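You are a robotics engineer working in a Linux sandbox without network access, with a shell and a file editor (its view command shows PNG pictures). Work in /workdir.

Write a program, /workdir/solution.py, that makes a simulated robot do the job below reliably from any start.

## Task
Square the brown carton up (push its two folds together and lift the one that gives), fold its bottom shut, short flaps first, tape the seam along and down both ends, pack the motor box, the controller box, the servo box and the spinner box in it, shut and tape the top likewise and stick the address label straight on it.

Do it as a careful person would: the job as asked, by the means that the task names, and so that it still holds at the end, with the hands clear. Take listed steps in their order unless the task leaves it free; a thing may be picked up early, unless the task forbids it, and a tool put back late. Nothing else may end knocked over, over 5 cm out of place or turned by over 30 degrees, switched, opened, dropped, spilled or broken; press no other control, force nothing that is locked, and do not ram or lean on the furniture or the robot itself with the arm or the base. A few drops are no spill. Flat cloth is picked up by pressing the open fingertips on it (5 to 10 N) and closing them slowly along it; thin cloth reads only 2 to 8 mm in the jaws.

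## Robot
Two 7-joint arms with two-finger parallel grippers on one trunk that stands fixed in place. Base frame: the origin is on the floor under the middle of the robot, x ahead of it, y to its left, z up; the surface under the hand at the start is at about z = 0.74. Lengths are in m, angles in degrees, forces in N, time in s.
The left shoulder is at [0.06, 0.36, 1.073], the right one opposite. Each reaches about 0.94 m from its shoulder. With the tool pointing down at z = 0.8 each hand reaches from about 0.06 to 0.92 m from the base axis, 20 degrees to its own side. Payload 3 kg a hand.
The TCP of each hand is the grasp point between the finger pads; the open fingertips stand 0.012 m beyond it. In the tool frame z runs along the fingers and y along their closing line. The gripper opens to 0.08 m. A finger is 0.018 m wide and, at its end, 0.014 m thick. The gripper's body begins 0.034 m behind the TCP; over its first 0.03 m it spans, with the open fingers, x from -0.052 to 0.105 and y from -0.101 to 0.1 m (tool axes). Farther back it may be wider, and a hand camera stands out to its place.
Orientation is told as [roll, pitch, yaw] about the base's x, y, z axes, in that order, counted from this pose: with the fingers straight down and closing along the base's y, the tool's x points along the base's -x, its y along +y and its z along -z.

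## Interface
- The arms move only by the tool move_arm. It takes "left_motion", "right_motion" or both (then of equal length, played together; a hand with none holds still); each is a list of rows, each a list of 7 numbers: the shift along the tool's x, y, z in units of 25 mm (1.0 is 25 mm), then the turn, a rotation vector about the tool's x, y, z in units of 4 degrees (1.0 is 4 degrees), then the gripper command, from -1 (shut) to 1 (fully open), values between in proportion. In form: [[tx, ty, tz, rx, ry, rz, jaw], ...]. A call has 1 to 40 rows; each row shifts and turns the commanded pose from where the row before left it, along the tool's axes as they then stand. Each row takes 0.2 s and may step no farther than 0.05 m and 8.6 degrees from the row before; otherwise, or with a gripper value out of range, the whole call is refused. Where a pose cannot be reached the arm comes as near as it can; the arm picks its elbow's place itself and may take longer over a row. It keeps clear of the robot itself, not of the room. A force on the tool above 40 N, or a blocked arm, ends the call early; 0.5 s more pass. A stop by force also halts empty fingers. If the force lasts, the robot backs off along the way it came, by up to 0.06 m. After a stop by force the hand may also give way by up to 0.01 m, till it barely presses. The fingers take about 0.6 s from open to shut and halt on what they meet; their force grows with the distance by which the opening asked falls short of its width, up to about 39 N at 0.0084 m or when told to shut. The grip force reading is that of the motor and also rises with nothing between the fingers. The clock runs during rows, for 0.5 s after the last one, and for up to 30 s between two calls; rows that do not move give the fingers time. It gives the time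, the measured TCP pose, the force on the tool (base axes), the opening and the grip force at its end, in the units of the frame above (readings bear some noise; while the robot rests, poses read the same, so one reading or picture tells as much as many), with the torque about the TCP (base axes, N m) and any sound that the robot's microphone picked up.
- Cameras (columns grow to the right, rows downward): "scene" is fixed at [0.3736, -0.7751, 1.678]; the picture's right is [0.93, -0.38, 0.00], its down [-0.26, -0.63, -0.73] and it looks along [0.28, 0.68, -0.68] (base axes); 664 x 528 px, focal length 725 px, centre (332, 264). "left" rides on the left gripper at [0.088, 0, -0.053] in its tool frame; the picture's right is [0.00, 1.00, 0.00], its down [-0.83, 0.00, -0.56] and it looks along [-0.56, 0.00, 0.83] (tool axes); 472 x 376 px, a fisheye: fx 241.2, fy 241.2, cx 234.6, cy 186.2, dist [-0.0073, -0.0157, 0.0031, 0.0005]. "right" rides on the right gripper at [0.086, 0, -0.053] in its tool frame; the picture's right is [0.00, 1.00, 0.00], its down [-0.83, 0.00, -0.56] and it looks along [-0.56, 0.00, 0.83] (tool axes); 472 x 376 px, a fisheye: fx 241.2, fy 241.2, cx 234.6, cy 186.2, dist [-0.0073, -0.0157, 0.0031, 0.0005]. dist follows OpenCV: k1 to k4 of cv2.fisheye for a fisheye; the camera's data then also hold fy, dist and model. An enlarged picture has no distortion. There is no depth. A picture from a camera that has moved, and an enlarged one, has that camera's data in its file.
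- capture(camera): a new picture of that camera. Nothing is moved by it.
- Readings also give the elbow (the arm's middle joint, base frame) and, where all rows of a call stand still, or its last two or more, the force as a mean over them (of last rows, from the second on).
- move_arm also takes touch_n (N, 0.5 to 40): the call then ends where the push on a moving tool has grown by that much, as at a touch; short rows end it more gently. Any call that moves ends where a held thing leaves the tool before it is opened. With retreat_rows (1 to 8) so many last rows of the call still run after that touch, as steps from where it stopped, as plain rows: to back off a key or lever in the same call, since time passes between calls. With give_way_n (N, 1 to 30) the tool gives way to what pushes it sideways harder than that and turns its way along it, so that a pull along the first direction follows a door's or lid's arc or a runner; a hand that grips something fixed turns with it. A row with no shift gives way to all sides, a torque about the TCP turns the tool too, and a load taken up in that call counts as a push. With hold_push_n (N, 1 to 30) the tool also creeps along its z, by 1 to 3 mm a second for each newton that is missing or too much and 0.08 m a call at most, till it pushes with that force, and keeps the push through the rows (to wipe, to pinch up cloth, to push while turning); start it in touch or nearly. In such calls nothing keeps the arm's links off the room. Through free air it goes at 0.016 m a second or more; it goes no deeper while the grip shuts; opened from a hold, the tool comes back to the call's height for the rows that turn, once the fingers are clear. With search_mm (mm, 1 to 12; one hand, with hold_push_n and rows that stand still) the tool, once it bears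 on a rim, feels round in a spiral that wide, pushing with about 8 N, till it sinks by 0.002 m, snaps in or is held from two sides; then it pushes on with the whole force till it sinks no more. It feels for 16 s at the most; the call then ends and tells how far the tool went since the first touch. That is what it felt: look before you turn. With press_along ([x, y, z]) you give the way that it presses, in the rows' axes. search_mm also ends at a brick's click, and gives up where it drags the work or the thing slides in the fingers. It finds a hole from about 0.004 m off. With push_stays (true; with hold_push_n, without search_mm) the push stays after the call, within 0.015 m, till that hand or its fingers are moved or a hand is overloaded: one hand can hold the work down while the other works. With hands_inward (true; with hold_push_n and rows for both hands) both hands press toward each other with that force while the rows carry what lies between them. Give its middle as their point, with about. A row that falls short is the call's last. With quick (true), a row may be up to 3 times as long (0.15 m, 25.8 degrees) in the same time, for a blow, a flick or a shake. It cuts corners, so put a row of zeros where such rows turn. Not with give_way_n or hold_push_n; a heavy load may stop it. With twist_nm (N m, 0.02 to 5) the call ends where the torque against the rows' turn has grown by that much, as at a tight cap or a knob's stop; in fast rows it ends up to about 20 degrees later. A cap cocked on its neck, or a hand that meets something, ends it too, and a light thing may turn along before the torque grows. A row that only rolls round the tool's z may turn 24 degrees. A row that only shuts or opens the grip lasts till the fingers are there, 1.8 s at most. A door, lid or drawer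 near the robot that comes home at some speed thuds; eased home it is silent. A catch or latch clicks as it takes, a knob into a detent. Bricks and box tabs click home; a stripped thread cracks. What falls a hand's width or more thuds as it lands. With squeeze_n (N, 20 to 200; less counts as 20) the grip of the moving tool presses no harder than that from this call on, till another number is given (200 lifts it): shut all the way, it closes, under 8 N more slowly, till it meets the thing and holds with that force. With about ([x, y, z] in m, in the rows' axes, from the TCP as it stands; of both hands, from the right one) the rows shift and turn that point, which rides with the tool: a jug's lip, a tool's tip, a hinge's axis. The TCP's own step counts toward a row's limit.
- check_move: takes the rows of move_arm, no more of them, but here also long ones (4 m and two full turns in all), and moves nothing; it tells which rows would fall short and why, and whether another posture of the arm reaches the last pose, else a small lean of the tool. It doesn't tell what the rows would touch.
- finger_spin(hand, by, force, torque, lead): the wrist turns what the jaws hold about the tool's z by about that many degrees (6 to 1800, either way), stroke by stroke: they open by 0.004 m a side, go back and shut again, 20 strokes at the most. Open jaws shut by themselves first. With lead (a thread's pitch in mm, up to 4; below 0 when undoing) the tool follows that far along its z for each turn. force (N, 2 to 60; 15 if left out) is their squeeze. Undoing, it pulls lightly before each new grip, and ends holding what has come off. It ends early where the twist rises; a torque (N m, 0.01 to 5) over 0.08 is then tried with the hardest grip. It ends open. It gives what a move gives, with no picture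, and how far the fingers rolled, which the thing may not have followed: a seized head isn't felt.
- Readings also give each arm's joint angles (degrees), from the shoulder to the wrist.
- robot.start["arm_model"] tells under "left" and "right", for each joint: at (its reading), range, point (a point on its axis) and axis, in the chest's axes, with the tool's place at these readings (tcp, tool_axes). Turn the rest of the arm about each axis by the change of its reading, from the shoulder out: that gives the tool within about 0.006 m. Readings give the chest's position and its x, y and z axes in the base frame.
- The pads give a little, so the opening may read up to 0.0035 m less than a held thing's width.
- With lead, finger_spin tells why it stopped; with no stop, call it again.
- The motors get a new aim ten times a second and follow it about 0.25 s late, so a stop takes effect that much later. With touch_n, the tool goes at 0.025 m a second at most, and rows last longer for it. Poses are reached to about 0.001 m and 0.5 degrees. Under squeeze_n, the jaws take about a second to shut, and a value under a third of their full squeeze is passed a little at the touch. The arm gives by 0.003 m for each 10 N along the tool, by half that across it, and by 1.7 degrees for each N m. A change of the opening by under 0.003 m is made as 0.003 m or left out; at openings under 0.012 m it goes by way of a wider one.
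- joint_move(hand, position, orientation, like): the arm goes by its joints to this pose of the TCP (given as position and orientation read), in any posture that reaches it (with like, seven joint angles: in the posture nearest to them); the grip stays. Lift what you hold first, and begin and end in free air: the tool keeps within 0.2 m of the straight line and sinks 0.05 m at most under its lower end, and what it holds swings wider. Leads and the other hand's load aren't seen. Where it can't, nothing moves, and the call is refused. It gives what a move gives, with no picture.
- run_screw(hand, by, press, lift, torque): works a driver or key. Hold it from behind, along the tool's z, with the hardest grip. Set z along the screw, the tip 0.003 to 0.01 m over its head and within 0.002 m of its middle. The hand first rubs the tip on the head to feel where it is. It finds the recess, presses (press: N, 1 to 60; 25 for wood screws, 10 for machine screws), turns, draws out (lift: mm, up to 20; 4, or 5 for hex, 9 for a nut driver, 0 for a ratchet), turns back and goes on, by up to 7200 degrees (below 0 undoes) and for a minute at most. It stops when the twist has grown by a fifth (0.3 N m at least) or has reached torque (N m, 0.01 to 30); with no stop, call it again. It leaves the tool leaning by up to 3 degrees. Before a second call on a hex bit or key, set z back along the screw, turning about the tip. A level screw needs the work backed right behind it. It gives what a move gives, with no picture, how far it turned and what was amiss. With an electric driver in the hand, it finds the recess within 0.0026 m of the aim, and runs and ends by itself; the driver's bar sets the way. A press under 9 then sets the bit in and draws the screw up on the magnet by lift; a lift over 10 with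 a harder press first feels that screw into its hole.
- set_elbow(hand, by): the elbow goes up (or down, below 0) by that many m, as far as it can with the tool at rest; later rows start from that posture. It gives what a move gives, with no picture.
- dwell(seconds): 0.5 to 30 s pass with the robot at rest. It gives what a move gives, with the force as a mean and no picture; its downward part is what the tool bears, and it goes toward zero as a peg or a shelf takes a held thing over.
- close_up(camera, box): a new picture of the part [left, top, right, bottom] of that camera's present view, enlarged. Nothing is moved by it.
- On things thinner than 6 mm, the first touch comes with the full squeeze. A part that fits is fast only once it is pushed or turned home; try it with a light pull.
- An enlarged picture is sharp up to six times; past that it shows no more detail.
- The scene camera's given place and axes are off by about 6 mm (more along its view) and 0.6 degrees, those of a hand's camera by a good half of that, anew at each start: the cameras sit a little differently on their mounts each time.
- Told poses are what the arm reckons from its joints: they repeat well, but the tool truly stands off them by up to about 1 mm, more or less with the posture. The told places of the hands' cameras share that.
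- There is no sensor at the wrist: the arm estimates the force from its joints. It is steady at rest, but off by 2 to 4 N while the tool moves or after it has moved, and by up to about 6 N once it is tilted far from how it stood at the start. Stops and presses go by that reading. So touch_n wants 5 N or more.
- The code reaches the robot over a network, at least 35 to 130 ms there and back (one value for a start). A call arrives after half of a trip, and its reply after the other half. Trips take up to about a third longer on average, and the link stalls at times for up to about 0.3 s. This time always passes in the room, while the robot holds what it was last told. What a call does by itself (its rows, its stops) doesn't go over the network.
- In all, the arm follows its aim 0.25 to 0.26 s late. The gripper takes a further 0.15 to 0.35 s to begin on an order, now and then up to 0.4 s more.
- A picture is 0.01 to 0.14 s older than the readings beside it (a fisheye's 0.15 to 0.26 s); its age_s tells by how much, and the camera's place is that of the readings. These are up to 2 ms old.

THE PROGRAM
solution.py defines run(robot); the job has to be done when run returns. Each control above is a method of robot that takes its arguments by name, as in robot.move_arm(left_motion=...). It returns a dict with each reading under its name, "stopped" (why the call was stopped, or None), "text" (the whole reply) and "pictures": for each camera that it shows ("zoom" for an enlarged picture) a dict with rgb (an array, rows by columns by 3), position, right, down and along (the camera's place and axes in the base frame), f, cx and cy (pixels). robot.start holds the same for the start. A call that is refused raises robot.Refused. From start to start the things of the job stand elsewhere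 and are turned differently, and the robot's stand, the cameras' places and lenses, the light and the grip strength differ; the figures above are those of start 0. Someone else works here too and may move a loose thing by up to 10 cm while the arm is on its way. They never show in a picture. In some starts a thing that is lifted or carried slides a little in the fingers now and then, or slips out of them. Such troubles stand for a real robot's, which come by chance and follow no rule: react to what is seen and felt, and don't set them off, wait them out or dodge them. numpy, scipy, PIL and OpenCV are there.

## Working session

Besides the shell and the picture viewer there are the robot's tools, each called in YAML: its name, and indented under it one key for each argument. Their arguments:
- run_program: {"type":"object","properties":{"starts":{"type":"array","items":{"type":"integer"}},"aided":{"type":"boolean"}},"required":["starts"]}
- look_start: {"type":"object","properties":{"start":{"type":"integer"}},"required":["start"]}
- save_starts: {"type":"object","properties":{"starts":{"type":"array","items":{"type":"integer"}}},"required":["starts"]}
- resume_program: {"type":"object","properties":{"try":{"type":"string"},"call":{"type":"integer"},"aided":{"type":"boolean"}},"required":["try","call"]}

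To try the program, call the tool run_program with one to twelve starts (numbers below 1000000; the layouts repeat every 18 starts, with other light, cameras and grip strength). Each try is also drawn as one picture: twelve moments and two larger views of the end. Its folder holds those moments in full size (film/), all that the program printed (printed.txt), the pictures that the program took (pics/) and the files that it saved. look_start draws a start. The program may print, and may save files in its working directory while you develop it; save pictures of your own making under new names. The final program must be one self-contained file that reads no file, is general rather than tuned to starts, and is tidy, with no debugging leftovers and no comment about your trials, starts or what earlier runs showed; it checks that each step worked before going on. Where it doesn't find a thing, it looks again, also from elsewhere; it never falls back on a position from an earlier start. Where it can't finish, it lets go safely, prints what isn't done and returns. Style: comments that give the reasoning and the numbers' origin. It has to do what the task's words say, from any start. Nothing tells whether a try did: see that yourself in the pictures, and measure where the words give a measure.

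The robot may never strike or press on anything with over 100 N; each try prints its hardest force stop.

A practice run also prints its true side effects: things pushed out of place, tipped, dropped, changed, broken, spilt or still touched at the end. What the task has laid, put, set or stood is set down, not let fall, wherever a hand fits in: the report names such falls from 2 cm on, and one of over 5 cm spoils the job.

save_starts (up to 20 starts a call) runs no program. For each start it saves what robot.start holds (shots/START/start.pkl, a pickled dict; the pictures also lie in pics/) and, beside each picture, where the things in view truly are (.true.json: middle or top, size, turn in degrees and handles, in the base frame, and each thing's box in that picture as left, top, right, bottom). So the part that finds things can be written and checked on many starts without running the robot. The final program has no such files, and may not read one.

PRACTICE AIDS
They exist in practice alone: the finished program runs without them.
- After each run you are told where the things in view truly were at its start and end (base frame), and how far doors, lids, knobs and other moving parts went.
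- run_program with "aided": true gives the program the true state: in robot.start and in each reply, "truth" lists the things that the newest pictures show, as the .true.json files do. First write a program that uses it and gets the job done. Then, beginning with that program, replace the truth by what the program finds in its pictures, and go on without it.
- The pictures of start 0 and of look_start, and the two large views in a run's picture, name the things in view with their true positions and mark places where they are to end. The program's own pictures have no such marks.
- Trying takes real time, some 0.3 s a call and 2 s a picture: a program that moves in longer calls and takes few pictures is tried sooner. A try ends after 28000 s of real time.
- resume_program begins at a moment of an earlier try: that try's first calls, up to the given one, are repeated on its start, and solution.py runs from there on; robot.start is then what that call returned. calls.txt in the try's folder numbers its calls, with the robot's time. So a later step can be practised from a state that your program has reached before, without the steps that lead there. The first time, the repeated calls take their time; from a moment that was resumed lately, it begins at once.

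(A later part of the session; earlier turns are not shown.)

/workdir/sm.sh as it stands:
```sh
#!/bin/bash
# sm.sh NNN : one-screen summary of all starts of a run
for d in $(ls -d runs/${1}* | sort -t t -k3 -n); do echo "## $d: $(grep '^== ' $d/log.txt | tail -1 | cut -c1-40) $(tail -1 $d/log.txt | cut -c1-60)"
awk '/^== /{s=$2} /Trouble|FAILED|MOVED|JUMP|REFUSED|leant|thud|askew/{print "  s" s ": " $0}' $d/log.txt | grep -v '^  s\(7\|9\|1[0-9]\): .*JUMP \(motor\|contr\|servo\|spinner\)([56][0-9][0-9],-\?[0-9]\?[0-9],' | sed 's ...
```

run_program:
  starts: [3,4,9,11,12,13]
  aided: true

```text
start 3: the program ran to its end; ended at 1177 s after 734 calls; force stops 0; side effects: none; picture: runs/077_start3/film.png
truly, at the start (base frame, m): motor box middle [0.65, 0.242, 0.759], turned -59.0 degrees; brown carton inside top [0.594, 0.047, 0.818], turned -119.0 degrees; controller box middle [0.481, 0.228, 0.752], turned 159.0 degrees; servo box middle [0.716, 0.462, 0.755], turned -64.0 degrees; spinner box middle [0.671, 0.333, 0.76], turned 46.0 degrees; address label middle [0.84, 0.385, 0.815], turned -94.0 degrees; brown carton back bottom flap middle [0.483, -0.063, 0.751], turned to 0.0 degrees (shut 90.0, open 0.0); brown carton right bottom flap middle [0.47, -0.096, 0.744], turned to -0.0 degrees (shut 90.0, open 0.0); brown carton back wall middle [0.559, -0.105, 0.751], turned to 178.0 degrees (shut 90.0, open 0.0); brown carton right wall middle [0.542, -0.136, 0.744], turned to 2.0 degrees (shut 90.0, open 0.0); brown carton left bottom flap middle [0.575, 0.097, 0.748], turned to 0.0 degrees (shut 90.0, open 0.0); brown carton front bottom flap middle [0.555, 0.068, 0.742], turned to 0.0 degrees (shut 90.0, open 0.0); brown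 carton back top flap middle [0.635, -0.146, 0.751], turned to 0.0 degrees (shut 90.0, open 0.0); brown carton right top flap middle [0.615, -0.175, 0.744], turned to -0.0 degrees (shut 90.0, open 0.0); brown carton left wall middle [0.648, 0.058, 0.748], turned to 2.0 degrees (shut 90.0, open 0.0); brown carton front top flap middle [0.707, -0.014, 0.742], turned to 0.0 degrees (shut 90.0, open 0.0)
truly, at the end (base frame, m): brown carton middle [0.584, -0.074, 0.79], turned 177.0 degrees; address label middle [0.594, 0.042, 0.84], turned -93.0 degrees; red tape gun middle [0.651, -0.372, 0.769], turned -8.0 degrees; brown carton back top flap middle [0.585, 0.042, 0.838], turned to 90.5 degrees (shut 90.0, open 0.0); brown carton front top flap middle [0.586, -0.036, 0.838], turned to 90.5 degrees (shut 90.0, open 0.0); brown carton back wall middle [0.587, 0.08, 0.79], turned to 91.9 degrees (shut 90.0, open 0.0); brown carton right top flap middle [0.512, 0.008, 0.829], turned to 97.7 degrees (shut 90.0, open 0.0); brown carton right wall middle [0.474, 0.009, 0.79], turned to 88.1 degrees (shut 90.0, open 0.0)
truly, parts that move: brown carton back bottom flap turns from 90 (shut) to 0 (open) degrees: 0 at the start, -0.2 to 90.8 on the way, 90 at the end; brown carton right bottom flap turns from 90 (shut) to 0 (open) degrees: -0 at the start, -0 to 172 on the way, 96.7 at the end; brown carton back wall turns from 90 (shut) to 0 (open) degrees: 178 at the start, 45 to 178 on the way, 91.9 at the end; brown carton right wall turns from 90 (shut) to 0 (open) degrees: 2 at the start, 2 to 135 on the way, 88.1 at the end; brown carton left bottom flap turns from 90 (shut) to 0 (open) degrees: 0 at the start, 0 to 171.5 on the way, 95.8 at the end; brown carton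 front bottom flap turns from 90 (shut) to 0 (open) degrees: 0 at the start, 0 to 90.7 on the way, 90 at the end; brown carton back top flap turns from 90 (shut) to 0 (open) degrees: 0 at the start, -136.3 to 90.6 on the way, 90.5 at the end; brown carton right top flap turns from 90 (shut) to 0 (open) degrees: -0 at the start, -0 to 168.4 on the way, 97.7 at the end

start 4: the program ran to its end; ended at 1096 s after 719 calls; force stops 0; side effects: none; picture: runs/077_start4/film.png
truly, at the start (base frame, m): motor box middle [0.642, 0.247, 0.759], turned -56.0 degrees; brown carton inside top [0.567, 0.052, 0.818], turned -116.0 degrees; controller box middle [0.504, 0.298, 0.752], turned -170.0 degrees; servo box middle [0.77, 0.236, 0.755], turned -74.0 degrees; spinner box middle [0.677, 0.378, 0.76], turned 49.0 degrees; address label middle [0.945, 0.222, 0.815], turned -80.0 degrees; brown carton back top flap middle [0.617, -0.139, 0.751], turned to 0.0 degrees (shut 90.0, open 0.0); brown carton right top flap middle [0.598, -0.169, 0.744], turned to -0.0 degrees (shut 90.0, open 0.0); brown carton back wall middle [0.539, -0.101, 0.751], turned to 178.0 degrees (shut 90.0, open 0.0); brown carton right wall middle [0.524, -0.133, 0.744], turned to 2.0 degrees (shut 90.0, open 0.0); brown carton back bottom flap middle [0.462, -0.063, 0.751], turned to 0.0 degrees (shut 90.0, open 0.0); brown carton right bottom flap middle [0.45, -0.097, 0.744], turned to -0.0 degrees (shut 90.0, open 0.0); brown carton front top flap middle [0.683, -0.005, 0.742], turned to 0.0 degrees (shut 90.0, open 0.0); brown carton left top flap middle [0.695, 0.028, 0.748], turned to 0.0 degrees (shut 90.0, open 0.0); brown carton left wall middle [0.621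, 0.065, 0.748], turned to 2.0 degrees (shut 90.0, open 0.0); brown carton left bottom flap middle [0.547, 0.101, 0.748], turned to 0.0 degrees (shut 90.0, open 0.0)
truly, at the end (base frame, m): brown carton middle [0.608, -0.069, 0.79], turned 179.0 degrees; address label middle [0.61, 0.048, 0.84], turned -92.0 degrees; brown carton back top flap middle [0.605, 0.047, 0.838], turned to 90.5 degrees (shut 90.0, open 0.0); red tape gun middle [0.684, -0.398, 0.769], turned 22.0 degrees; brown carton back wall middle [0.606, 0.085, 0.79], turned to 92.3 degrees (shut 90.0, open 0.0); brown carton right top flap middle [0.533, 0.011, 0.828], turned to 98.8 degrees (shut 90.0, open 0.0); brown carton front top flap middle [0.609, -0.031, 0.838], turned to 90.4 degrees (shut 90.0, open 0.0); brown carton right wall middle [0.495, 0.011, 0.79], turned to 87.7 degrees (shut 90.0, open 0.0)
truly, parts that move: brown carton back top flap turns from 90 (shut) to 0 (open) degrees: 0 at the start, -137.7 to 90.6 on the way, 90.5 at the end; brown carton right top flap turns from 90 (shut) to 0 (open) degrees: -0 at the start, -0 to 170.7 on the way, 98.8 at the end; brown carton back wall turns from 90 (shut) to 0 (open) degrees: 178 at the start, 45 to 178 on the way, 92.3 at the end; brown carton right wall turns from 90 (shut) to 0 (open) degrees: 2 at the start, 2 to 135 on the way, 87.7 at the end; brown carton back bottom flap turns from 90 (shut) to 0 (open) degrees: 0 at the start, -0.4 to 90.7 on the way, 90 at the end; brown carton right bottom flap turns from 90 (shut) to 0 (open) degrees: -0 at the start, -0 to 172 on the way, 96.5 at the end; brown carton front top flap turns from 90 (shut) to 0 (open) degrees: 0 at the start, -137 to 90.5 on the way, 90.4 at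 the end; brown carton left top flap turns from 90 (shut) to 0 (open) degrees: 0 at the start, 0 to 170 on the way, 98.5 at the end

start 9: the program ran to its end; ended at 575 s after 448 calls; force stops 0; side effects: none; picture: runs/077_start9/film.png
truly, at the start (base frame, m): brown carton middle [0.629, 0.024, 0.742], turned -92.0 degrees; motor box middle [0.817, 0.448, 0.759], turned 75.0 degrees; brown carton inside top [0.587, 0.026, 0.818], turned -92.0 degrees; controller box middle [0.644, 0.224, 0.752], turned -69.0 degrees; servo box middle [0.678, 0.417, 0.755], turned -117.0 degrees; spinner box middle [0.756, 0.274, 0.76], turned 7.0 degrees; address label middle [0.906, 0.37, 0.815], turned -89.0 degrees; brown carton back bottom flap middle [0.537, -0.122, 0.751], turned to 0.0 degrees (shut 90.0, open 0.0); brown carton right bottom flap middle [0.539, -0.157, 0.744], turned to -0.0 degrees (shut 90.0, open 0.0); brown carton front bottom flap middle [0.543, 0.028, 0.742], turned to 0.0 degrees (shut 90.0, open 0.0); brown carton back wall middle [0.623, -0.126, 0.751], turned to 178.0 degrees (shut 90.0, open 0.0); brown carton left bottom flap middle [0.548, 0.063, 0.748], turned to 0.0 degrees (shut 90.0, open 0.0); brown carton right wall middle [0.621, -0.161, 0.744], turned to 2.0 degrees (shut 90.0, open 0.0); brown carton left wall middle [0.63, 0.059, 0.748], turned to 2.0 degrees (shut 90.0, open 0.0); brown carton back top flap middle [0.709, -0.129, 0.751], turned to 0.0 degrees (shut 90.0, open 0.0); brown carton right top flap middle [0.704, -0.164, 0.744], turned to -0.0 degrees (shut 90.0, open 0.0)
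truly, at the end (base frame, m): brown carton middle [0.602, -0.074, 0.864], turned -3.0 degrees; motor box middle [0.817, 0.448, 0.759], turned 75.0 degrees; brown carton inside top [0.606, 0.003, 0.906], turned -3.0 degrees; controller box middle [0.624, 0.265, 0.752], turned -69.0 degrees; servo box middle [0.678, 0.417, 0.755], turned -117.0 degrees; spinner box middle [0.756, 0.274, 0.76], turned 7.0 degrees; address label middle [0.906, 0.37, 0.815], turned -89.0 degrees; brown carton front bottom flap middle [0.604, -0.043, 0.935], turned to 53.5 degrees (shut 90.0, open 0.0); brown carton back bottom flap middle [0.612, 0.049, 0.935], turned to 53.5 degrees (shut 90.0, open 0.0); brown carton back wall middle [0.614, 0.08, 0.864], turned to 91.4 degrees (shut 90.0, open 0.0); brown carton left bottom flap middle [0.534, 0.007, 0.902], turned to 99.9 degrees (shut 90.0, open 0.0); brown carton left wall middle [0.496, 0.01, 0.864], turned to 88.6 degrees (shut 90.0, open 0.0); red tape gun middle [0.674, -0.383, 0.767], turned 70.0 degrees; brown carton front top flap middle [0.602, -0.073, 0.778], turned to 0.4 degrees (shut 90.0, open 0.0); brown carton back top flap middle [0.614, 0.08, 0.778], turned to 0.3 degrees (shut 90.0, open 0.0); brown carton right bottom flap middle [0.682, 0.0, 0.901], turned to 100.4 degrees (shut 90.0, open 0.0)
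truly, parts that move: brown carton back bottom flap turns from 90 (shut) to 0 (open) degrees: 0 at the start, -0.1 to 90.8 on the way, 53.5 at the end; brown carton right bottom flap turns from 90 (shut) to 0 (open) degrees: -0 at the start, -0 to 172 on the way, 100.4 at the end; brown carton front bottom flap turns from 90 (shut) to 0 (open) degrees: 0 at the start, 0 to 90.7 on the way, 53.5 at the end; brown carton back wall turns from 90 (shut) to 0 (open) degrees: 178 at the start, 45 to 178 on the way, 91.4 at the end; brown carton left bottom flap turns from 90 (shut) to 0 (open) degrees: 0 at the start, 0 to 172 on the way, 99.9 at the end; brown carton right wall turns from 90 (shut) to 0 (open) degrees: 2 at the start, 2 to 135 on the way, 88.6 at the end; brown carton left wall turns from 90 (shut) to 0 (open) degrees: 2 at the start, 2 to 135 on the way, 88.6 at the end; brown carton back top flap turns from 90 (shut) to 0 (open) degrees: 0 at the start, 0 to 0.6 on the way, 0.3 at the end

start 11: the program ran to its end; ended at 1279 s after 824 calls; force stops 2, the hardest at 40 N; side effects: none; picture: runs/077_start11/film.png
truly, at the start (base frame, m): motor box middle [0.53, 0.236, 0.759], turned 115.0 degrees; brown carton inside top [0.578, 0.082, 0.818], turned -172.0 degrees; controller box middle [0.528, 0.364, 0.752], turned -59.0 degrees; servo box middle [0.559, 0.462, 0.755], turned 148.0 degrees; spinner box middle [0.732, 0.277, 0.76], turned 156.0 degrees; address label middle [0.863, 0.28, 0.815], turned -86.0 degrees; brown carton left top flap middle [0.629, -0.037, 0.748], turned to 0.0 degrees (shut 90.0, open 0.0); brown carton left wall middle [0.618, 0.045, 0.748], turned to 2.0 degrees (shut 90.0, open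 0.0); brown carton front top flap middle [0.594, -0.045, 0.742], turned to 0.0 degrees (shut 90.0, open 0.0); brown carton left bottom flap middle [0.607, 0.127, 0.748], turned to 0.0 degrees (shut 90.0, open 0.0); brown carton front bottom flap middle [0.572, 0.126, 0.742], turned to 0.0 degrees (shut 90.0, open 0.0); leaflet middle [0.936, -0.009, 0.873], turned -92.0 degrees; brown carton back top flap middle [0.446, -0.065, 0.751], turned to 0.0 degrees (shut 90.0, open 0.0); brown carton back bottom flap middle [0.423, 0.106, 0.751], turned to 0.0 degrees (shut 90.0, open 0.0); brown carton back wall middle [0.434, 0.021, 0.751], turned to 178.0 degrees (shut 90.0, open 0.0); brown carton right top flap middle [0.41, -0.065, 0.744], turned to -0.0 degrees (shut 90.0, open 0.0)
truly, at the end (base frame, m): brown carton middle [0.607, -0.065, 0.79], turned 178.0 degrees; address label middle [0.612, 0.052, 0.84], turned -92.0 degrees; brown carton back top flap middle [0.605, 0.05, 0.838], turned to 90.5 degrees (shut 90.0, open 0.0); brown carton back wall middle [0.606, 0.089, 0.79], turned to 92.5 degrees (shut 90.0, open 0.0); red tape gun middle [0.683, -0.387, 0.769], turned 4.0 degrees; brown carton right top flap middle [0.532, 0.016, 0.828], turned to 99.6 degrees (shut 90.0, open 0.0); brown carton front top flap middle [0.608, -0.027, 0.838], turned to 90.4 degrees (shut 90.0, open 0.0); brown carton right wall middle [0.495, 0.016, 0.79], turned to 87.5 degrees (shut 90.0, open 0.0)
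truly, parts that move: brown carton left top flap turns from 90 (shut) to 0 (open) degrees: 0 at the start, 0 to 170 on the way, 98.8 at the end; brown carton left wall turns from 90 (shut) to 0 (open) degrees: 2 at the start, 2 to 135 on the way, 87.5 at the end; brown carton front top flap turns from 90 (shut) to 0 (open) degrees: 0 at the start, -137.7 to 90.5 on the way, 90.4 at the end; brown carton left bottom flap turns from 90 (shut) to 0 (open) degrees: 0 at the start, 0 to 172 on the way, 95.9 at the end; brown carton front bottom flap turns from 90 (shut) to 0 (open) degrees: 0 at the start, 0 to 90.6 on the way, 90 at the end; brown carton back top flap turns from 90 (shut) to 0 (open) degrees: 0 at the start, -136.4 to 90.6 on the way, 90.5 at the end; brown carton back bottom flap turns from 90 (shut) to 0 (open) degrees: 0 at the start, 0 to 90.7 on the way, 90 at the end; brown carton back wall turns from 90 (shut) to 0 (open) degrees: 178 at the start, 45 to 178 on the way, 92.5 at the end

start 12: the program ran to its end; ended at 1472 s after 1023 calls; force stops 0; side effects: parcel label is still touched; picture: runs/077_start12/film.png
truly, at the start (base frame, m): brown carton middle [0.555, -0.025, 0.742], turned -111.0 degrees; motor box middle [0.578, 0.208, 0.759], turned -134.0 degrees; brown carton inside top [0.516, -0.01, 0.818], turned -111.0 degrees; controller box middle [0.512, 0.376, 0.752], turned 104.0 degrees; servo box middle [0.688, 0.221, 0.755], turned 179.0 degrees; spinner box middle [0.673, 0.346, 0.76], turned -2.0 degrees; address label middle [0.895, 0.254, 0.815], turned -74.0 degrees; brown carton back bottom flap middle [0.422, -0.135, 0.751], turned to 0.0 degrees (shut 90.0, open 0.0); brown carton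 front bottom flap middle [0.475, 0.005, 0.742], turned to 0.0 degrees (shut 90.0, open 0.0); brown carton left bottom flap middle [0.491, 0.037, 0.748], turned to 0.0 degrees (shut 90.0, open 0.0); brown carton right bottom flap middle [0.413, -0.169, 0.744], turned to -0.0 degrees (shut 90.0, open 0.0); brown carton back wall middle [0.503, -0.165, 0.751], turned to 178.0 degrees (shut 90.0, open 0.0); brown carton left wall middle [0.568, 0.008, 0.748], turned to 2.0 degrees (shut 90.0, open 0.0); brown carton right wall middle [0.49, -0.199, 0.744], turned to 2.0 degrees (shut 90.0, open 0.0); brown carton back top flap middle [0.584, -0.196, 0.751], turned to 0.0 degrees (shut 90.0, open 0.0); brown carton left top flap middle [0.645, -0.021, 0.748], turned to 0.0 degrees (shut 90.0, open 0.0)
truly, at the end (base frame, m): brown carton middle [0.586, -0.081, 0.79], turned 178.0 degrees; address label middle [0.444, 0.324, 1.056], turned 0.0 degrees; red tape gun middle [0.619, -0.371, 0.769], turned 0.0 degrees; brown carton front top flap middle [0.587, -0.043, 0.838], turned to 90.6 degrees (shut 90.0, open 0.0); brown carton back top flap middle [0.586, 0.035, 0.838], turned to 90.6 degrees (shut 90.0, open 0.0); brown carton back wall middle [0.588, 0.073, 0.79], turned to 91.8 degrees (shut 90.0, open 0.0); brown carton right top flap middle [0.513, 0.0, 0.828], turned to 99.3 degrees (shut 90.0, open 0.0)
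truly, parts that move: brown carton back bottom flap turns from 90 (shut) to 0 (open) degrees: 0 at the start, -0.3 to 90.7 on the way, 90 at the end; brown carton front bottom flap turns from 90 (shut) to 0 (open) degrees: 0 at the start, 0 to 90.7 on the way, 90.1 at the end; brown carton left bottom flap turns from 90 (shut) to 0 (open) degrees: 0 at the start, 0 to 172 on the way, 96.2 at the end; brown carton right bottom flap turns from 90 (shut) to 0 (open) degrees: -0 at the start, -0 to 172 on the way, 96.3 at the end; brown carton back wall turns from 90 (shut) to 0 (open) degrees: 178 at the start, 45 to 178 on the way, 91.8 at the end; brown carton left wall turns from 90 (shut) to 0 (open) degrees: 2 at the start, 2 to 135 on the way, 88.2 at the end; brown carton right wall turns from 90 (shut) to 0 (open) degrees: 2 at the start, 2 to 135 on the way, 88.2 at the end; brown carton back top flap turns from 90 (shut) to 0 (open) degrees: 0 at the start, -139.5 to 90.7 on the way, 90.6 at the end

start 13: the program ran to its end; ended at 332 s after 237 calls; force stops 0; side effects: none; picture: runs/077_start13/film.png
truly, at the start (base frame, m): brown carton middle [0.707, -0.029, 0.742], turned -98.0 degrees; motor box middle [0.718, 0.164, 0.759], turned -77.0 degrees; brown carton inside top [0.666, -0.023, 0.818], turned -98.0 degrees; controller box middle [0.767, 0.252, 0.752], turned 82.0 degrees; servo box middle [0.524, 0.128, 0.755], turned -22.0 degrees; spinner box middle [0.565, 0.222, 0.76], turned 37.0 degrees; address label middle [0.919, 0.304, 0.815], turned -96.0 degrees; brown carton back bottom flap middle [0.6, -0.165, 0.751], turned to 0.0 degrees (shut 90.0, open 0.0); brown carton right bottom flap middle [0.599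, -0.2, 0.744], turned to -0.0 degrees (shut 90.0, open 0.0); brown carton back wall middle [0.686, -0.177, 0.751], turned to 178.0 degrees (shut 90.0, open 0.0); brown carton front bottom flap middle [0.622, -0.016, 0.742], turned to 0.0 degrees (shut 90.0, open 0.0); brown carton right wall middle [0.681, -0.212, 0.744], turned to 2.0 degrees (shut 90.0, open 0.0); brown carton left bottom flap middle [0.631, 0.018, 0.748], turned to 0.0 degrees (shut 90.0, open 0.0); brown carton left wall middle [0.712, 0.006, 0.748], turned to 2.0 degrees (shut 90.0, open 0.0); brown carton back top flap middle [0.771, -0.19, 0.751], turned to 0.0 degrees (shut 90.0, open 0.0); brown carton right top flap middle [0.762, -0.224, 0.744], turned to -0.0 degrees (shut 90.0, open 0.0)
truly, at the end (base frame, m): brown carton middle [0.428, 0.299, 0.742], turned -92.0 degrees; motor box middle [0.718, 0.164, 0.759], turned -77.0 degrees; brown carton inside top [0.386, 0.301, 0.818], turned -92.0 degrees; controller box middle [0.767, 0.252, 0.752], turned 82.0 degrees; servo box middle [0.531, 0.438, 0.755], turned -2.0 degrees; spinner box middle [0.577, 0.233, 0.76], turned 12.0 degrees; address label middle [0.919, 0.304, 0.815], turned -96.0 degrees; brown carton back wall middle [0.424, 0.176, 0.831], turned to 145.4 degrees (shut 90.0, open 0.0); brown carton left wall middle [0.429, 0.349, 0.788], turned to 34.6 degrees (shut 90.0, open 0.0); brown carton back top flap middle [0.51, 0.173, 0.831], turned to 0.0 degrees (shut 90.0, open 0.0); brown carton left top flap middle [0.512, 0.346, 0.788], turned to 0.6 degrees (shut 90.0, open 0.0); brown carton back bottom flap middle [0.338, 0.179, 0.831], turned to 0.0 degrees (shut 90.0, open 0.0); brown carton left bottom flap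 middle [0.347, 0.351, 0.788], turned to 0.0 degrees (shut 90.0, open 0.0); brown carton front top flap middle [0.514, 0.297, 0.742], turned to 0.1 degrees (shut 90.0, open 0.0); brown carton front bottom flap middle [0.342, 0.302, 0.742], turned to 0.1 degrees (shut 90.0, open 0.0); brown carton right wall middle [0.423, 0.126, 0.785], turned to 34.6 degrees (shut 90.0, open 0.0)
truly, parts that move: brown carton back bottom flap turns from 90 (shut) to 0 (open) degrees: 0 at the start, 0 to 0 on the way, 0 at the end; brown carton right bottom flap turns from 90 (shut) to 0 (open) degrees: -0 at the start, -0 to -0 on the way, 0 at the end; brown carton back wall turns from 90 (shut) to 0 (open) degrees: 178 at the start, 86.9 to 178 on the way, 145.4 at the end; brown carton front bottom flap turns from 90 (shut) to 0 (open) degrees: 0 at the start, 0 to 0.1 on the way, 0.1 at the end; brown carton right wall turns from 90 (shut) to 0 (open) degrees: 2 at the start, 2 to 93.1 on the way, 34.6 at the end; brown carton left bottom flap turns from 90 (shut) to 0 (open) degrees: 0 at the start, 0 to 0 on the way, 0 at the end; brown carton left wall turns from 90 (shut) to 0 (open) degrees: 2 at the start, 2 to 93.2 on the way, 34.6 at the end; brown carton back top flap turns from 90 (shut) to 0 (open) degrees: 0 at the start, 0 to 0 on the way, 0 at the end
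```

```bash
cd /workdir; N=10 ./sm.sh 077
```

```text
## runs/077_start3: == 20 take the hands clear (after call 7 END 734 1176.8 real 579
  s11: MOVED? left blue
  s11: Trouble: the servo box has been moved.
## runs/077_start4: == 20 take the hands clear (after call 7 END 719 1095.8 real 636
  s9: Trouble:  4 (left hand): the held thing left the tool
  s9: Trouble: the motor box has slipped out of the fingers.
## runs/077_start9: == 6 tape the bottom (after call 228, t= END 448 574.9 real 270
  s6: Trouble:  8 (right hand): the held thing left the tool
  s6: [265]m R 670,-382,924 F-1,-0,-2 w0 STOP  8 (right hand): the held thing left the tool|  gun(675,-382,768,y69,t177)
  s6: Trouble: the gun is not to be found.
  s6: FAILED Trouble('6 attempts have failed') 
## runs/077_start11: == 20 take the hands clear (after call 8 END 824 1278.4 real 619
  s4: Trouble:  6 (left hand): the force on the tool passed its limit at 40 N (the readings are from after the stop)
  s4: Trouble:  3 (left hand): the force on the tool passed its limit at 40 N (the readings are from after the stop)
  s11: [530]j L 634,261,938 F0,-2,0 w45 STOP stopped (left hand): the held thing left the tool|  servo(624,277,755,y-160,t0)
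  s11: Trouble: stopped (left hand): the held thing left the tool
  s11: Trouble: the servo box has slipped out of the fingers.
## runs/077_start12: == 18 stick the label on (after call 637 END 1023 1471.7 real 745
  s18: Trouble: the label is not on the carton.
  s18: Trouble: the label is not to be found.
  s18: FAILED Trouble('6 attempts have failed') 
## runs/077_start13: == 2 stand it up (after call 172, t=249. END 237 332.1 real 144
  s1: Trouble: the folds do not give.
  s1: [137]m L 398,168,954 F0,-1,-0 w30  | lw=56 C=427,-19,751,y-83,t5 JUMP servo(525,140,755,y-15,t0)
  s1: [138]m R 427,-49,866 F0,-3,1 w80  | lw=50 C=423,122,742,y-87,t0 JUMP servo(519,268,755,y2,t0) spinner(572,231,760,y20,t0)
  s2: [180]m L 413,403,955 F1,-0,-0 w30  | lt=1 lw=62 C=424,201,750,y-89,t4 JUMP servo(522,345,755,y0,t0) spinner(575,232,760,y15,t0)
  s2: [181]m R 424,149,890 F-2,-2,0 w80  right hand out of reach, approached as far as the arm can: row 11 (row 11: joint 1 at its end (1 is at the sh
  s2: Trouble: out of reach.
  s2: Trouble: the arms have no postures for their next stroke.
  s2: FAILED Trouble('6 attempts have failed') 
```

```bash
cd /workdir; sed -n '/^== 1 /,/^== 3/p' runs/077_start13/log.txt | grep -v '^  \[[0-9]*\][jd].*| $' | cut -c1-170 | sed -n '45,125p'
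```

```text
  [142]m R 426,-41,859 F0,-4,1 w80  | C=423,138,742,y-88,t0 servo(519,283,755,y2,t0)
  [143]m R 426,-39,857 F-0,-4,2 w80  | lw=44 C=423,143,742,y-88,t0 servo(519,287,755,y2,t0)
  [144]m R 426,-37,855 F-0,-4,2 w80  | C=423,147,742,y-88,t0 servo(519,291,755,y2,t0)
  [145]m R 425,-35,852 F-0,-3,1 w80  | lw=42 C=423,152,742,y-88,t0 servo(520,295,755,y1,t0)
  [147]m R 444,-176,975 F0,0,-0 w80  | lw=31
carton 0.23 [  0.436  -0.089 -86.791] sh5 [0. 0.] [-0.  0.] err 10.8,-176.7,1.2 true lw31 [0, 0, 0, 0, 0, 0, 0, 0]
carton 0.82 [  0.425   0.088 -88.128] sh58 [ 0. -0.] [ 0. -0.] err -0.3,0.4,-0.1 true lw31 [0, 0, 0, 0, 0, 0, 0, 0]
== 2 stand it up (after call 172, t=249.1, real 102)
  [175]m L 418,287,866 F1,0,1 w30 R 430,-62,947 F-1,-2,0 w80  | 
  [176]m L 418,287,768 F1,1,1 w30 R 429,-62,849 F-1,-2,1 w80  | 
  [177]m L 418,287,756 F1,1,1 w30 R 430,-62,837 F-1,-3,2 w80  | 
  [178]m L 419,273,758 F1,4,-0 w30 R 426,65,904 F0,-5,1 w80  | lw=93 C=424,137,746,y-88,t1
  [179]m L 418,281,768 F1,2,0 w30  | lw=84 C=423,155,743,y-88,t1 servo(520,302,755,y1,t0)
[180]m L 413,403,955 F1,-0,-0 w30  | lt=1 lw=62 C=424,201,750,y-89,t4 JUMP servo(522,345,755,y0,t0) spinner(575,232,760,y15,t0)
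[181]m R 424,149,890 F-2,-2,0 w80  right hand out of reach, approached as far as the arm can: row 11 (row 11: joint 1 at its end (1 is at the shoulder); short by 0.009 m 
Trouble: out of reach.
  [182]m R 423,149,980 F0,0,-1 w80  | lw=35 C=428,299,742,y-92,t0
  [183]m L 414,403,981 F0,1,-1 w30  | 
carton 0.15 [  0.428   0.15  -86.777] sh10 [ 0. -0.] [0. 0.] err 1.8,-87.5,5.2 true lw35 [0, 0, 0, 0, 0, 1, 0, 0]
carton 0.88 [  0.426   0.238 -91.762] sh55 [-0. -0.] [ 0. -0.] err -0.0,0.5,0.2 true lw35 [0, 0, 0, 0, 0, 1, 0, 0]
Trouble: the arms have no postures for their next stroke.
carton 0.87 [  0.426   0.238 -91.68 ] sh55 [-0. -0.] [ 0. -0.] err -0.0,0.2,0.3 true lw35 [0, 0, 0, 0, 0, 1, 0, 0]
Trouble: the arms have no postures for their next stroke.
carton 0.87 [  0.426   0.238 -91.662] sh55 [-0. -0.] [ 0. -0.] err 0.2,0.2,0.3 true lw35 [0, 0, 0, 0, 0, 1, 0, 0]
Trouble: the arms have no postures for their next stroke.
carton 0.87 [  0.426   0.238 -91.667] sh55 [ 0. -0.] [ 0. -0.] err 0.2,0.2,0.3 true lw35 [0, 0, 0, 0, 0, 1, 0, 0]
Trouble: the arms have no postures for their next stroke.
carton 0.86 [  0.426   0.238 -91.667] sh55 [ 0. -0.] [ 0. -0.] err 0.2,0.2,0.3 true lw35 [0, 0, 0, 0, 0, 1, 0, 0]
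Trouble: the arms have no postures for their next stroke.
FAILED Trouble('6 attempts have failed') 
  [234]m L 450,330,1100 F-0,1,-0 w30  | 
  [237]m R 450,-329,1100 F-1,-1,-0 w80  | 
END 237 332.1 real 144
```

```bash
cd /workdir; sed -n '/^== 18 /,$p' runs/077_start12/log.txt | cut -c1-170 | head -40; echo; sed -n '/^== 6 /,$p' runs/077_start9/log.txt | cut -c1-170 | sed -n '1,32p'
```

```text
== 18 stick the label on (after call 637, t=976.4, real 480)
  [638]j R 671,-103,1079 F-1,1,-2 w50 q20,24,2,84,3,78,-114  | 
  [639]j R 617,-193,1115 F-0,0,-2 w50 q20,6,-4,103,2,74,-75  | 
  [640]j R 539,-270,1123 F-0,-0,-1 w50 q11,-11,-0,123,0,70,-34  | 
  [641]j R 450,-330,1100 F-1,0,-1 w50 q5,-29,-0,143,-0,66,5  | 
  [642]m R 450,-330,1100 F-1,0,-1 w50  | 
  [643]j L 534,15,1014 F1,0,0 w80 q37,4,0,128,-18,32,15  | 
  [644]j L 623,48,1002 F2,-1,0 w80 q28,13,1,119,-16,29,-30  | 
  [645]j L 708,102,982 F1,-1,0 w80 q17,22,6,109,-17,27,-73  | 
  [646]j L 782,174,957 F1,-1,-1 w80 q9,32,6,100,-16,24,-118  | 
  [647]j L 842,265,925 F-0,-1,-0 w80 q1,41,6,90,-15,22,-162  | 
  [648]d  | 
spot label 0.98 [ 0.895  0.255 16.196] err -0.1,0.5,0.2
  [650]j L 833,254,934 F1,-1,0 w80 q1,39,7,92,-36,22,-116  | 
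  [651]j L 826,246,944 F2,-0,-1 w80 q2,37,8,93,-57,23,-70  | 
  [652]j L 818,238,954 F2,0,-2 w80 q2,35,8,95,-77,23,-25  | 
  [653]j L 809,230,965 F2,-0,-0 w80 q2,33,8,97,-98,24,21  | 
  [654]m L 810,230,965 F2,-1,-1 w48  | 
  [655]d  | 
  [657]m L 838,238,827 F2,-1,-1 w29  | 
  [658]d  | 
  [660]m L 858,244,827 F3,-1,-1 w29  | 
  [661]m L 858,244,835 F3,-1,-1 w13  |  label(897,255,822,y-74,t2)
  [662]m L 858,244,836 F2,-1,-1 w1  |  label(898,255,825,y-74,t4)
  [663]m L 853,243,846 F3,-0,-1 w0  |  label(893,253,830,y-74,t18)
  [664]m L 800,227,935 F4,-0,-1 w0  |  label(834,235,906,y-74,t41)
  [665]d  | 
  [667]j L 588,35,1000 F2,-1,-0 w0 q10,10,21,126,-71,22,-0  |  label(614,41,965,y-83,t54)
  [668]m L 587,36,1000 F2,-0,-0 w0  | 
  [669]m L 586,36,916 F2,-1,-2 w0  |  label(612,42,880,y-84,t55)
  [670]d  | 
  [672]m L 555,38,863 F2,1,3 w0  |  label(594,40,854,y-84,t9)
  [673]m L 560,37,866 F2,-0,-0 w14  |  label@l(3,21,34)
  [674]d  |  label(598,39,853,y-85,t15)
  [675]m L 541,38,869 F2,-1,-1 w14  |  label(578,40,854,y-84,t17)
  [676]m L 510,40,907 F1,-0,-1 w14  |  label(538,43,873,y-84,t43)
  [677]j L 617,74,953 F2,-1,-0 w14 q16,18,17,119,-62,41,27  |  label(632,83,911,y-48,t59)
  [678]j L 646,92,974 F1,-0,-1 w14 q18,22,12,104,-28,57,26  |  label(647,98,930,y-16,t74)
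  [679]j L 634,48,1007 F1,0,-0 w14 q18,28,10,88,5,74,25  |  label(621,39,966,y-1,t94)
  [680]d  | 

== 6 tape the bottom (after call 228, t=346.6, real 149)
  [229]j R 632,-205,1089 F2,0,-1 w70 q4,5,9,112,14,60,-24  | 
  [230]j R 721,-340,997 F1,-1,-0 w70 q2,31,-0,83,1,78,1  | 
  [231]d  | 
spot gun 0.96 [ 0.729 -0.295 26.575] err 0.5,1.4,-0.4
  [233]j R 716,-323,921 F0,-0,-2 w70 q2,28,-1,103,12,48,-22  | 
  [234]j R 675,-350,866 F0,-0,-1 w70 q2,24,-0,123,22,19,-46  | 
  [235]m R 676,-350,866 F1,-0,-2 w50  | 
  [236]m R 675,-350,806 F1,1,-0 w50  | 
  [237]d  | 
  [239]m R 675,-350,766 F1,0,-1 w50  | 
  [240]m R 675,-350,766 F2,-0,-0 w22  | 
  [241]d  |  gun@r(-36,17,7)
[243]m R 675,-350,912 F1,1,-2 w0 q3,19,-2,123,19,24,-42 STOP stopped in row 8 (right hand): the held thing left the tool; the commanded pose is now the measured one |  gu
Trouble: stopped in row 8 (right hand): the held thing left the tool; the commanded pose is now the measured one.
  [244]m R 675,-350,980 F0,0,-0 w0  | 
  [245]j L 505,149,1124 F1,-1,-0 w70 q21,-22,2,141,22,41,-47  | 
  [246]d  | 
  [248]j R 504,-144,1124 F1,-0,-0 w0 q24,-22,-1,141,20,40,-45  | 
  [249]d  | 
carton 0.86 [ 0.607  0.002 -3.315] sh2 [98. 98.] [52. 52.] err -0.6,-1.1,-0.3 true lw89 [100, 100, 54, 54, 0, 0, 0, 0]
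  [251]j R 634,-211,1084 F1,0,-2 w0 q16,5,-4,112,11,59,-22  | 
  [252]j R 721,-339,997 F2,-0,-2 w0 q3,31,-2,83,2,78,1  | 
  [253]d  | 
spot gun 0.92 [ 0.725 -0.33  23.764] err 0.1,0.4,-0.2
  [255]j R 715,-342,920 F0,0,-1 w0 q1,28,-1,104,12,48,-22  | 
  [256]j R 669,-382,866 F2,1,0 w0 q-3,24,2,124,21,18,-45  | 
  [257]m R 669,-382,866 F2,1,-0 w50  | 
  [258]m R 669,-381,805 F1,0,-0 w50  | 
  [259]d  | 
  [261]m R 669,-381,766 F0,1,1 w50  | 
  [262]m R 669,-382,765 F0,1,-0 w22  | 
```

```bash
cd /workdir; cat src/5_strokes.py
```

```text
# ======================================================================================
# Strokes: the hands' poses, each about the middle of the thing that it works on
# ======================================================================================

LOW_FOLD = -0.185     # x of the flat carton's fold that stays on the table
HINGE = 0.04          # x of the crease about which the other fold swings up,
SHORT_WALL = 0.15     # and the length of that swing's arm,
FLAT_ANGLE = 2        # which lies at this angle to begin with
# A push on the flat carton opens it by a lever of only 3 mm, and only if both fingertips meet
# the folds between their two layers. The left one does so at this lean. The right one does so
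# one board's thickness down the edge; later attempts try a little lower and higher.
STOP_LEAN, HOOKS = 8, (0.0035, 0.0047, 0.0023)


def raised(pose, height):
    return shifted(pose, height * Z)


def backed(pose, distance):
    return shifted(pose, -distance * pose.R[:, 2])


def fingertips(place, R, jaw):
    """The pose that has the middle between the fingertips at a place."""
    return Pose(place - TIP * R[:, 2], R, jaw)


def stop_pose(lean, push):
    """Left fingertips as a stop just above the table, push m into the low fold, leaning away from it."""
    R = turn(Y, -lean) @ DOWN
    front, heel = R @ vec(-HALF_FINGER, 0, TIP), R @ vec(HALF_FINGER, 0, TIP)
    return Pose(vec(LOW_FOLD + push - front[0], 0, TABLE + 0.002 - heel[2]), R, 0.03)


def fold_pose(angle, push, hook=HOOKS[0]):
    """The open right hand astride the other fold, with the short wall raised by angle.

    The outer finger leans by 12 degrees, so that its tip bites into the fold's edge. It
    reaches hook m down the edge at first, and 11 mm later."""
    R = turn(Z, 90) @ turn(X, 12) @ DOWN
    fold = vec(HINGE + SHORT_WALL * cos(angle), 0, TABLE + 0.007 + SHORT_WALL * sin(angle))
    depth = np.interp(angle, (3, 40), (hook, 0.011))
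    tip = fold - depth * vec(min(sin(12) / cos(12), cos(angle) / sin(angle)), 0, 1)
    return Pose(tip + R @ vec(0, OPEN / 2, -TIP) - push * X, R, OPEN)


def side_pose(hand, middle, half, pitch, jaw, roll=0.0):
    """A hand that points inward along y and down by pitch, its fingers' edge half from middle."""
    up = turn(Y, roll) @ Z
    R = frame(-SIDE[hand] * cos(pitch) * Y - sin(pitch) * up, up)
    return fingertips(middle + SIDE[hand] * (half + HALF_FINGER * abs(sin(pitch))) * Y, R, jaw)


# Rolling the carton between both hands about y: the height of the grip at the start, in the
# air and at the end, half the width gripped, the opening, and roll and pitch at start and end.
Roll = namedtuple('Roll', 'heights half jaw rolls pitches')
# From lying on a long wall to standing on its top flaps, held by the short walls' middles.
STAND_UP = Roll((TABLE + OUTER_WIDE, 0.905, RIM_ON_FLAPS - WALL / 2 + 0.002), OUTER_LONG, 0.045,
                (0, 90), (22, 22))
# From there onto its taped bottom, held 20 mm toward the open top so that the hands end
# clear of the table. At the end the cameras are uppermost, and allow a pitch of 30 at most.
TURN_OVER = Roll((RIM_ON_FLAPS - WALL / 2 - 0.02, 0.92, TABLE + 0.075), OUTER_WIDE, 0.07,
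                 (-180, 0), (38, 30))


def roll_pose(hand, roll, height, share, out):
    """A hand's pose after this share of a roll, out m off the wall."""
    angle, pitch = (np.interp(share, (0, 1), ends) for ends in (roll.rolls, roll.pitches))
    return side_pose(hand, height * Z, roll.half + out, pitch * cos(angle), roll.jaw, angle)


def roll_stroke(hand, roll):
    """The parts of a roll: come down, grip, lift and roll, set down, let go, leave."""
    start, air, end = roll.heights
    squeeze = -0.005   # into each wall: about 10 N, enough to carry the carton by friction
    return [[roll_pose(hand, roll, *values) for values in part] for part in (
        [(start + 0.16, 0, 0.05), (start + 0.04, 0, 0.025), (start, 0, 0.012)],
        [(start, 0, squeeze)],
        [(air, share, squeeze) for share in np.linspace(0, 1, 31)],
        [(end, 1, squeeze)],
        [(end, 1, 0.008)],
        [(end + 0.03, 1, 0.04)])]


# Ways of the fingers over the flaps, as (inward from the crease, up from it).
# The short flaps spring back by nearly half, so they are creased right down to their walls.
SHORT_FLAP_IN = [(-0.03, 0.13), (-0.03, 0.05), (0, 0.05), (0.01, 0.047), (0.02, 0.04), (0.025, 0.03),
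                 (0.025, -0.022), (0.022, -0.03), (0.005, -0.03)]
SHORT_FLAP_OUT = [(0.025, -0.02), (0.025, 0.03), (0.01, 0.13)]
LONG_FLAP_IN = [(-0.02, 0.048), (0.005, 0.055), (0.022, 0.05), (0.033, 0.04), (0.04, 0.028),
                (0.045, 0.018), (0.05, 0.005), (0.05, 0.004)]
FROM_BESIDE = [(-0.06, 0.17), (-0.05, 0.04)]
FROM_BENEATH = [(-0.1, 0.17), (-0.095, 0.0), (-0.06, -0.002), (-0.052, 0.015), (-0.04, 0.034)]
LONG_FLAP_OUT = [(0.03, 0.035), (0, 0.06), (-0.06, 0.16)]
SPREAD = -75   # bent out to 137 degrees, the long flaps come back to this
SPREAD_IN = [(0.033, 0.13), (0.033, 0.054), (0.021, 0.054), (-0.0045, 0.049), (-0.032, 0.034),
             (-0.05, 0.018), (-0.055, 0.002), (-0.053, -0.018), (-0.046, -0.032), (-0.038, -0.041)]
SPREAD_OUT = [(-0.055, -0.02), (-0.06, 0.0), (-0.055, 0.04), (-0.07, 0.18)]


def short_flap_stroke(hand, carton, way):
    """An open hand astride a short wall; the right one takes the end at +x.

    On a sheared carton the hands work toward its sharp corners, which draws it square. Where
    spread long flaps allow it, the hands lean apart to keep the forearms out of each other's way.
    While the inner finger is still outside the flap, the jaws are narrower, which saves reach."""
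    end = -SIDE[hand]
    lean = {'left': 18, 'right': -12}[hand] if carton.long[0] < -20 else 0
    R = turn(X, -lean) @ turn(Z, 90) @ DOWN
    aside = np.clip(0.0015 * carton.shear, -0.018, 0.018)
    jaws = [min(OPEN, OPEN + 2 * inward) for inward, _ in way]
    return at(carton.place, [fingertips(vec(end * (HALF_LONG - inward + jaw / 2), end * aside,
                                            carton.rim - SHORT_DROP + up), R, jaw)
                             for (inward, up), jaw in zip(way, jaws)])


def long_flap_stroke(hand, carton, way):
    """Once they are down, the bottom flaps are slid along each other, which draws the carton square.

    Left sheared, the top's short flaps would catch on the long walls."""
    shear = np.clip(carton.shear, -4, 4) if carton.rim == RIM_ON_FLAPS else 0
    along = -SIDE[hand] * 1.4 * HALF_WIDE * sin(shear) * X   # some of that is lost in give
    return at(carton.place, [side_pose(hand, (carton.rim + up) * Z + along * (up < 0.005 < inward),
                                       HALF_WIDE - inward, 30, 0.07) for inward, up in way])


def spread_stroke(hand, carton, way):
    """The fingers' lower edge draws a long flap outward."""
    R = side_pose(hand, 0 * Z, 0, 45, OPEN).R
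    return at(carton.place, [Pose(vec(0, SIDE[hand] * (HALF_WIDE - BOARD / 2 - inward), carton.rim + up)
                                  - R @ vec(-HALF_FINGER, 0, TIP), R, OPEN) for inward, up in way])


def hold_both_flaps(carton, height):
    """The left hand with a finger on each long flap, leaning away from the far end.

    The fingers close in as the flaps go down, where a lighter push keeps them shut."""
    return at(carton.place, [fingertips(vec(-0.07, 0, top_of(carton) + 0.004 + height),
                                        turn(Y, -25) @ DOWN, OPEN if height > 0.02 else 0.045)])[0]


def hold_left_flap(carton, height):
    """The left hand on its own side's flap, clear of the gun's way along the seam."""
    return at(carton.place, [side_pose('left', (top_of(carton) + 0.007 + height) * Z,
                                       0.05 + max(height - 0.02, 0), 37, OPEN)])[0]


# The gun's roller as (x, up from the top), and the handle's angle: 90 is upright, 0 points to -x.
# The tape sticks where the roller presses it with 4 N or more.
# Sideways the upright gun is soft in the jaws: 14 mm into the far wall make 5 to 6 N.
FAR_WALL = OUTER_LONG + ROLLER - 0.014
GUN_READY = [(0.15, 0.1, 88), (FAR_WALL + 0.034, 0.03, 88), (FAR_WALL + 0.034, -0.046, 88)]
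GUN_FAR_END = [(FAR_WALL, -0.046, 88), (FAR_WALL, -0.008, 88)]
# The roller has to be wholly above the top before it moves in, or it catches the flaps' ends.
# It rises 15 mm more than that, in case the gun has slid in the fingers.
GUN_FAR_EDGE = [(OUTER_LONG, 0.003, 88), (OUTER_LONG + 0.001, 0.013, 88), (OUTER_LONG + 0.001, 0.03, 88),
                (OUTER_LONG - 0.007, 0.03, 100), (OUTER_LONG - 0.007, 0.027, 100)]
GUN_TOP = [(x, ROLLER - 0.006, 100) for x in (OUTER_LONG - 0.007, OUTER_LONG - 0.05, 0.005 - OUTER_LONG)]
# At over 20 degrees the gun's frame would catch on the near wall.
NEAR_WALL = -OUTER_LONG - ROLLER
GUN_NEAR_EDGE = [(0.005 - OUTER_LONG, 0.019, 100), (NEAR_WALL, 0.018, 12), (NEAR_WALL - 0.013, 0.006, 12),
                 (NEAR_WALL - 0.013, -0.013, 12), (NEAR_WALL - 0.01, -0.013, 12)]
# The blade cuts only tape that spans freely, so the gun goes on down off the wall and then tilts.
GUN_CUT = [(NEAR_WALL - 0.005, up, angle) for up, angle in
           ((-0.043, 25), (-0.075, 35), (-0.075, 42), (-0.075, 46), (-0.075, 50), (-0.075, 53),
            (-0.075, 56))]
GUN_AWAY = [(NEAR_WALL - 0.075, 0.07, 52)]
# Spheres that cover the held gun (tool frame): handle, roll and nose.
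GUN_SPHERES = vec(*[[*(vec(x, y, 0.769) - GUN_GRIP.p) @ GUN_GRIP.R, radius] for x, y, radius in (
    (-0.17, -0.025, 0.02), (-0.135, -0.025, 0.02), (0.022, 0.022, 0.036), (-0.022, 0.022, 0.036),
    (0.022, -0.022, 0.036), (-0.022, -0.022, 0.036), (0.065, -0.033, 0.035), (0.098, -0.052, 0.03))])


def gun_stroke(carton, way, slid=0.0):
    """The right hand's poses for a way of the roller; the gun turns about the roller.

    slid is how far the gun has slid out of the fingers along its handle."""
    points = [way[0]]
    for a, b in zip(way, way[1:]):
        points += [*np.linspace(a, b, int(abs(b[2] - a[2]) / 4) + 2)[1:]]
    poses = []
    for x, up, angle in points:
        gun = frame(-Y, vec(cos(angle), 0, -sin(angle)))
        poses.append(Pose(vec(x, 0, top_of(carton) + up) + gun @ (GUN_GRIP.p - slid * X - GUN_ROLLER),
                          gun @ GUN_GRIP.R, 0.0))
    return at(carton.place, poses)


def lay_down_stroke():
    """Pinch the top of a standing gun's roll, and tip it over its lower edge well past balance."""
    edge = vec(0.119, 0.029, TABLE)
    return [Pose(edge + turn(X, -angle) @ vec(0, -0.029, 0.1), turn(X, -angle) @ DOWN, OPEN)
            for angle in range(0, 51, 10)]


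# The gripper's body is 0.2 m long in a carton of 0.22 m, and the short flaps need 75 mm at each
# end, so the boxes go in two stacks across the middle. For each: its y there, the box that it
# goes on, whether the jaws span its length, how far from its middle toward the hand's camera
# (that is, -y) it is held, and how far below its top.
# The servo box passes the controller box with 7 mm to spare if both touch their walls, so they
# are aimed 1 mm into them. It is held high, since the hand's back comes down on that stack.
Slot = namedtuple('Slot', 'y below lengthwise offset depth')
SLOTS = {'motor box': Slot(0.031, None, False, 0.029, 0.006),
         'controller box': Slot(0.029, 'motor box', False, 0.028, 0.006),
         'servo box': Slot(-0.0525, None, True, -0.014, 0.0),
         'spinner box': Slot(-0.051, 'servo box', False, -0.005, 0.006)}
CARTON_FLOOR = TABLE + BOARD


def box_pose(slot, foot, height, jaw):
    """The hand on a box that stands at the origin, with the jaws along x.

    It leans by 15 degrees, which keeps its camera above the carton's rim."""
    return Pose(vec(0, -slot.offset, foot + height - slot.depth),
                frame(vec(0, -sin(15), -cos(15)), -Y), jaw)


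def label_pose(x, y, z, pitch, side, jaw):
    """Fingertips at a place, one above the other, pointing along +x and down by pitch."""
    return fingertips(vec(x, y, z), frame(vec(cos(pitch), 0, -sin(pitch)), side * Y), jaw)


def peel_stroke(side):
    """Come round the label's free edge; pinch it, bent up in line with the jaws; peel it up.

    The jaws' plane passes 4 mm above the feeder's hard lip, so the pinch lifts the label off it."""
    x, z = -0.029, LABEL_Z + 0.0135
    return ([label_pose(x + dx, 0, z + dz, 35, side, 0.03)
             for dx, dz in ((-0.05, 0.13), (-0.04, -0.005), (-0.02, -0.009), (0, -0.008))],
            [label_pose(x + dx, 0, z + dz, 35, side, 0)
             for dx, dz in ((0, 0), (-0.005, 0.01), (-0.02, 0.035), (-0.06, 0.1))])


LABEL_ASIDE = 0.04   # the leaflet shows the label on one long flap, lengthwise and centred


def stick_stroke(carton, side):
    """Swing the label down about its far end; free the fingers from it; leave."""
    def about_end(angle, radius=0.072):
        return label_pose(LABEL_LENGTH / 2 - radius * cos(angle), LABEL_ASIDE,
                          top_of(carton) + radius * sin(angle), 50, side, 0)
    down = [raised(about_end(57), 0.09), raised(about_end(57), 0.005),
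            *map(about_end, (57, 48, 40, 30, 20, 12, 9))]
    # The upper finger lifts off while the lower one, on the glue, stays and then slides back.
    opened = shifted(down[-1], 0.007 * vec(sin(50), 0, cos(50)), 0.014)
    free = [opened, shifted(opened, vec(-0.02, 0, 0.002)), shifted(opened, vec(-0.05, 0, 0.04))]
    return at(carton.place, down), at(carton.place, free)
```

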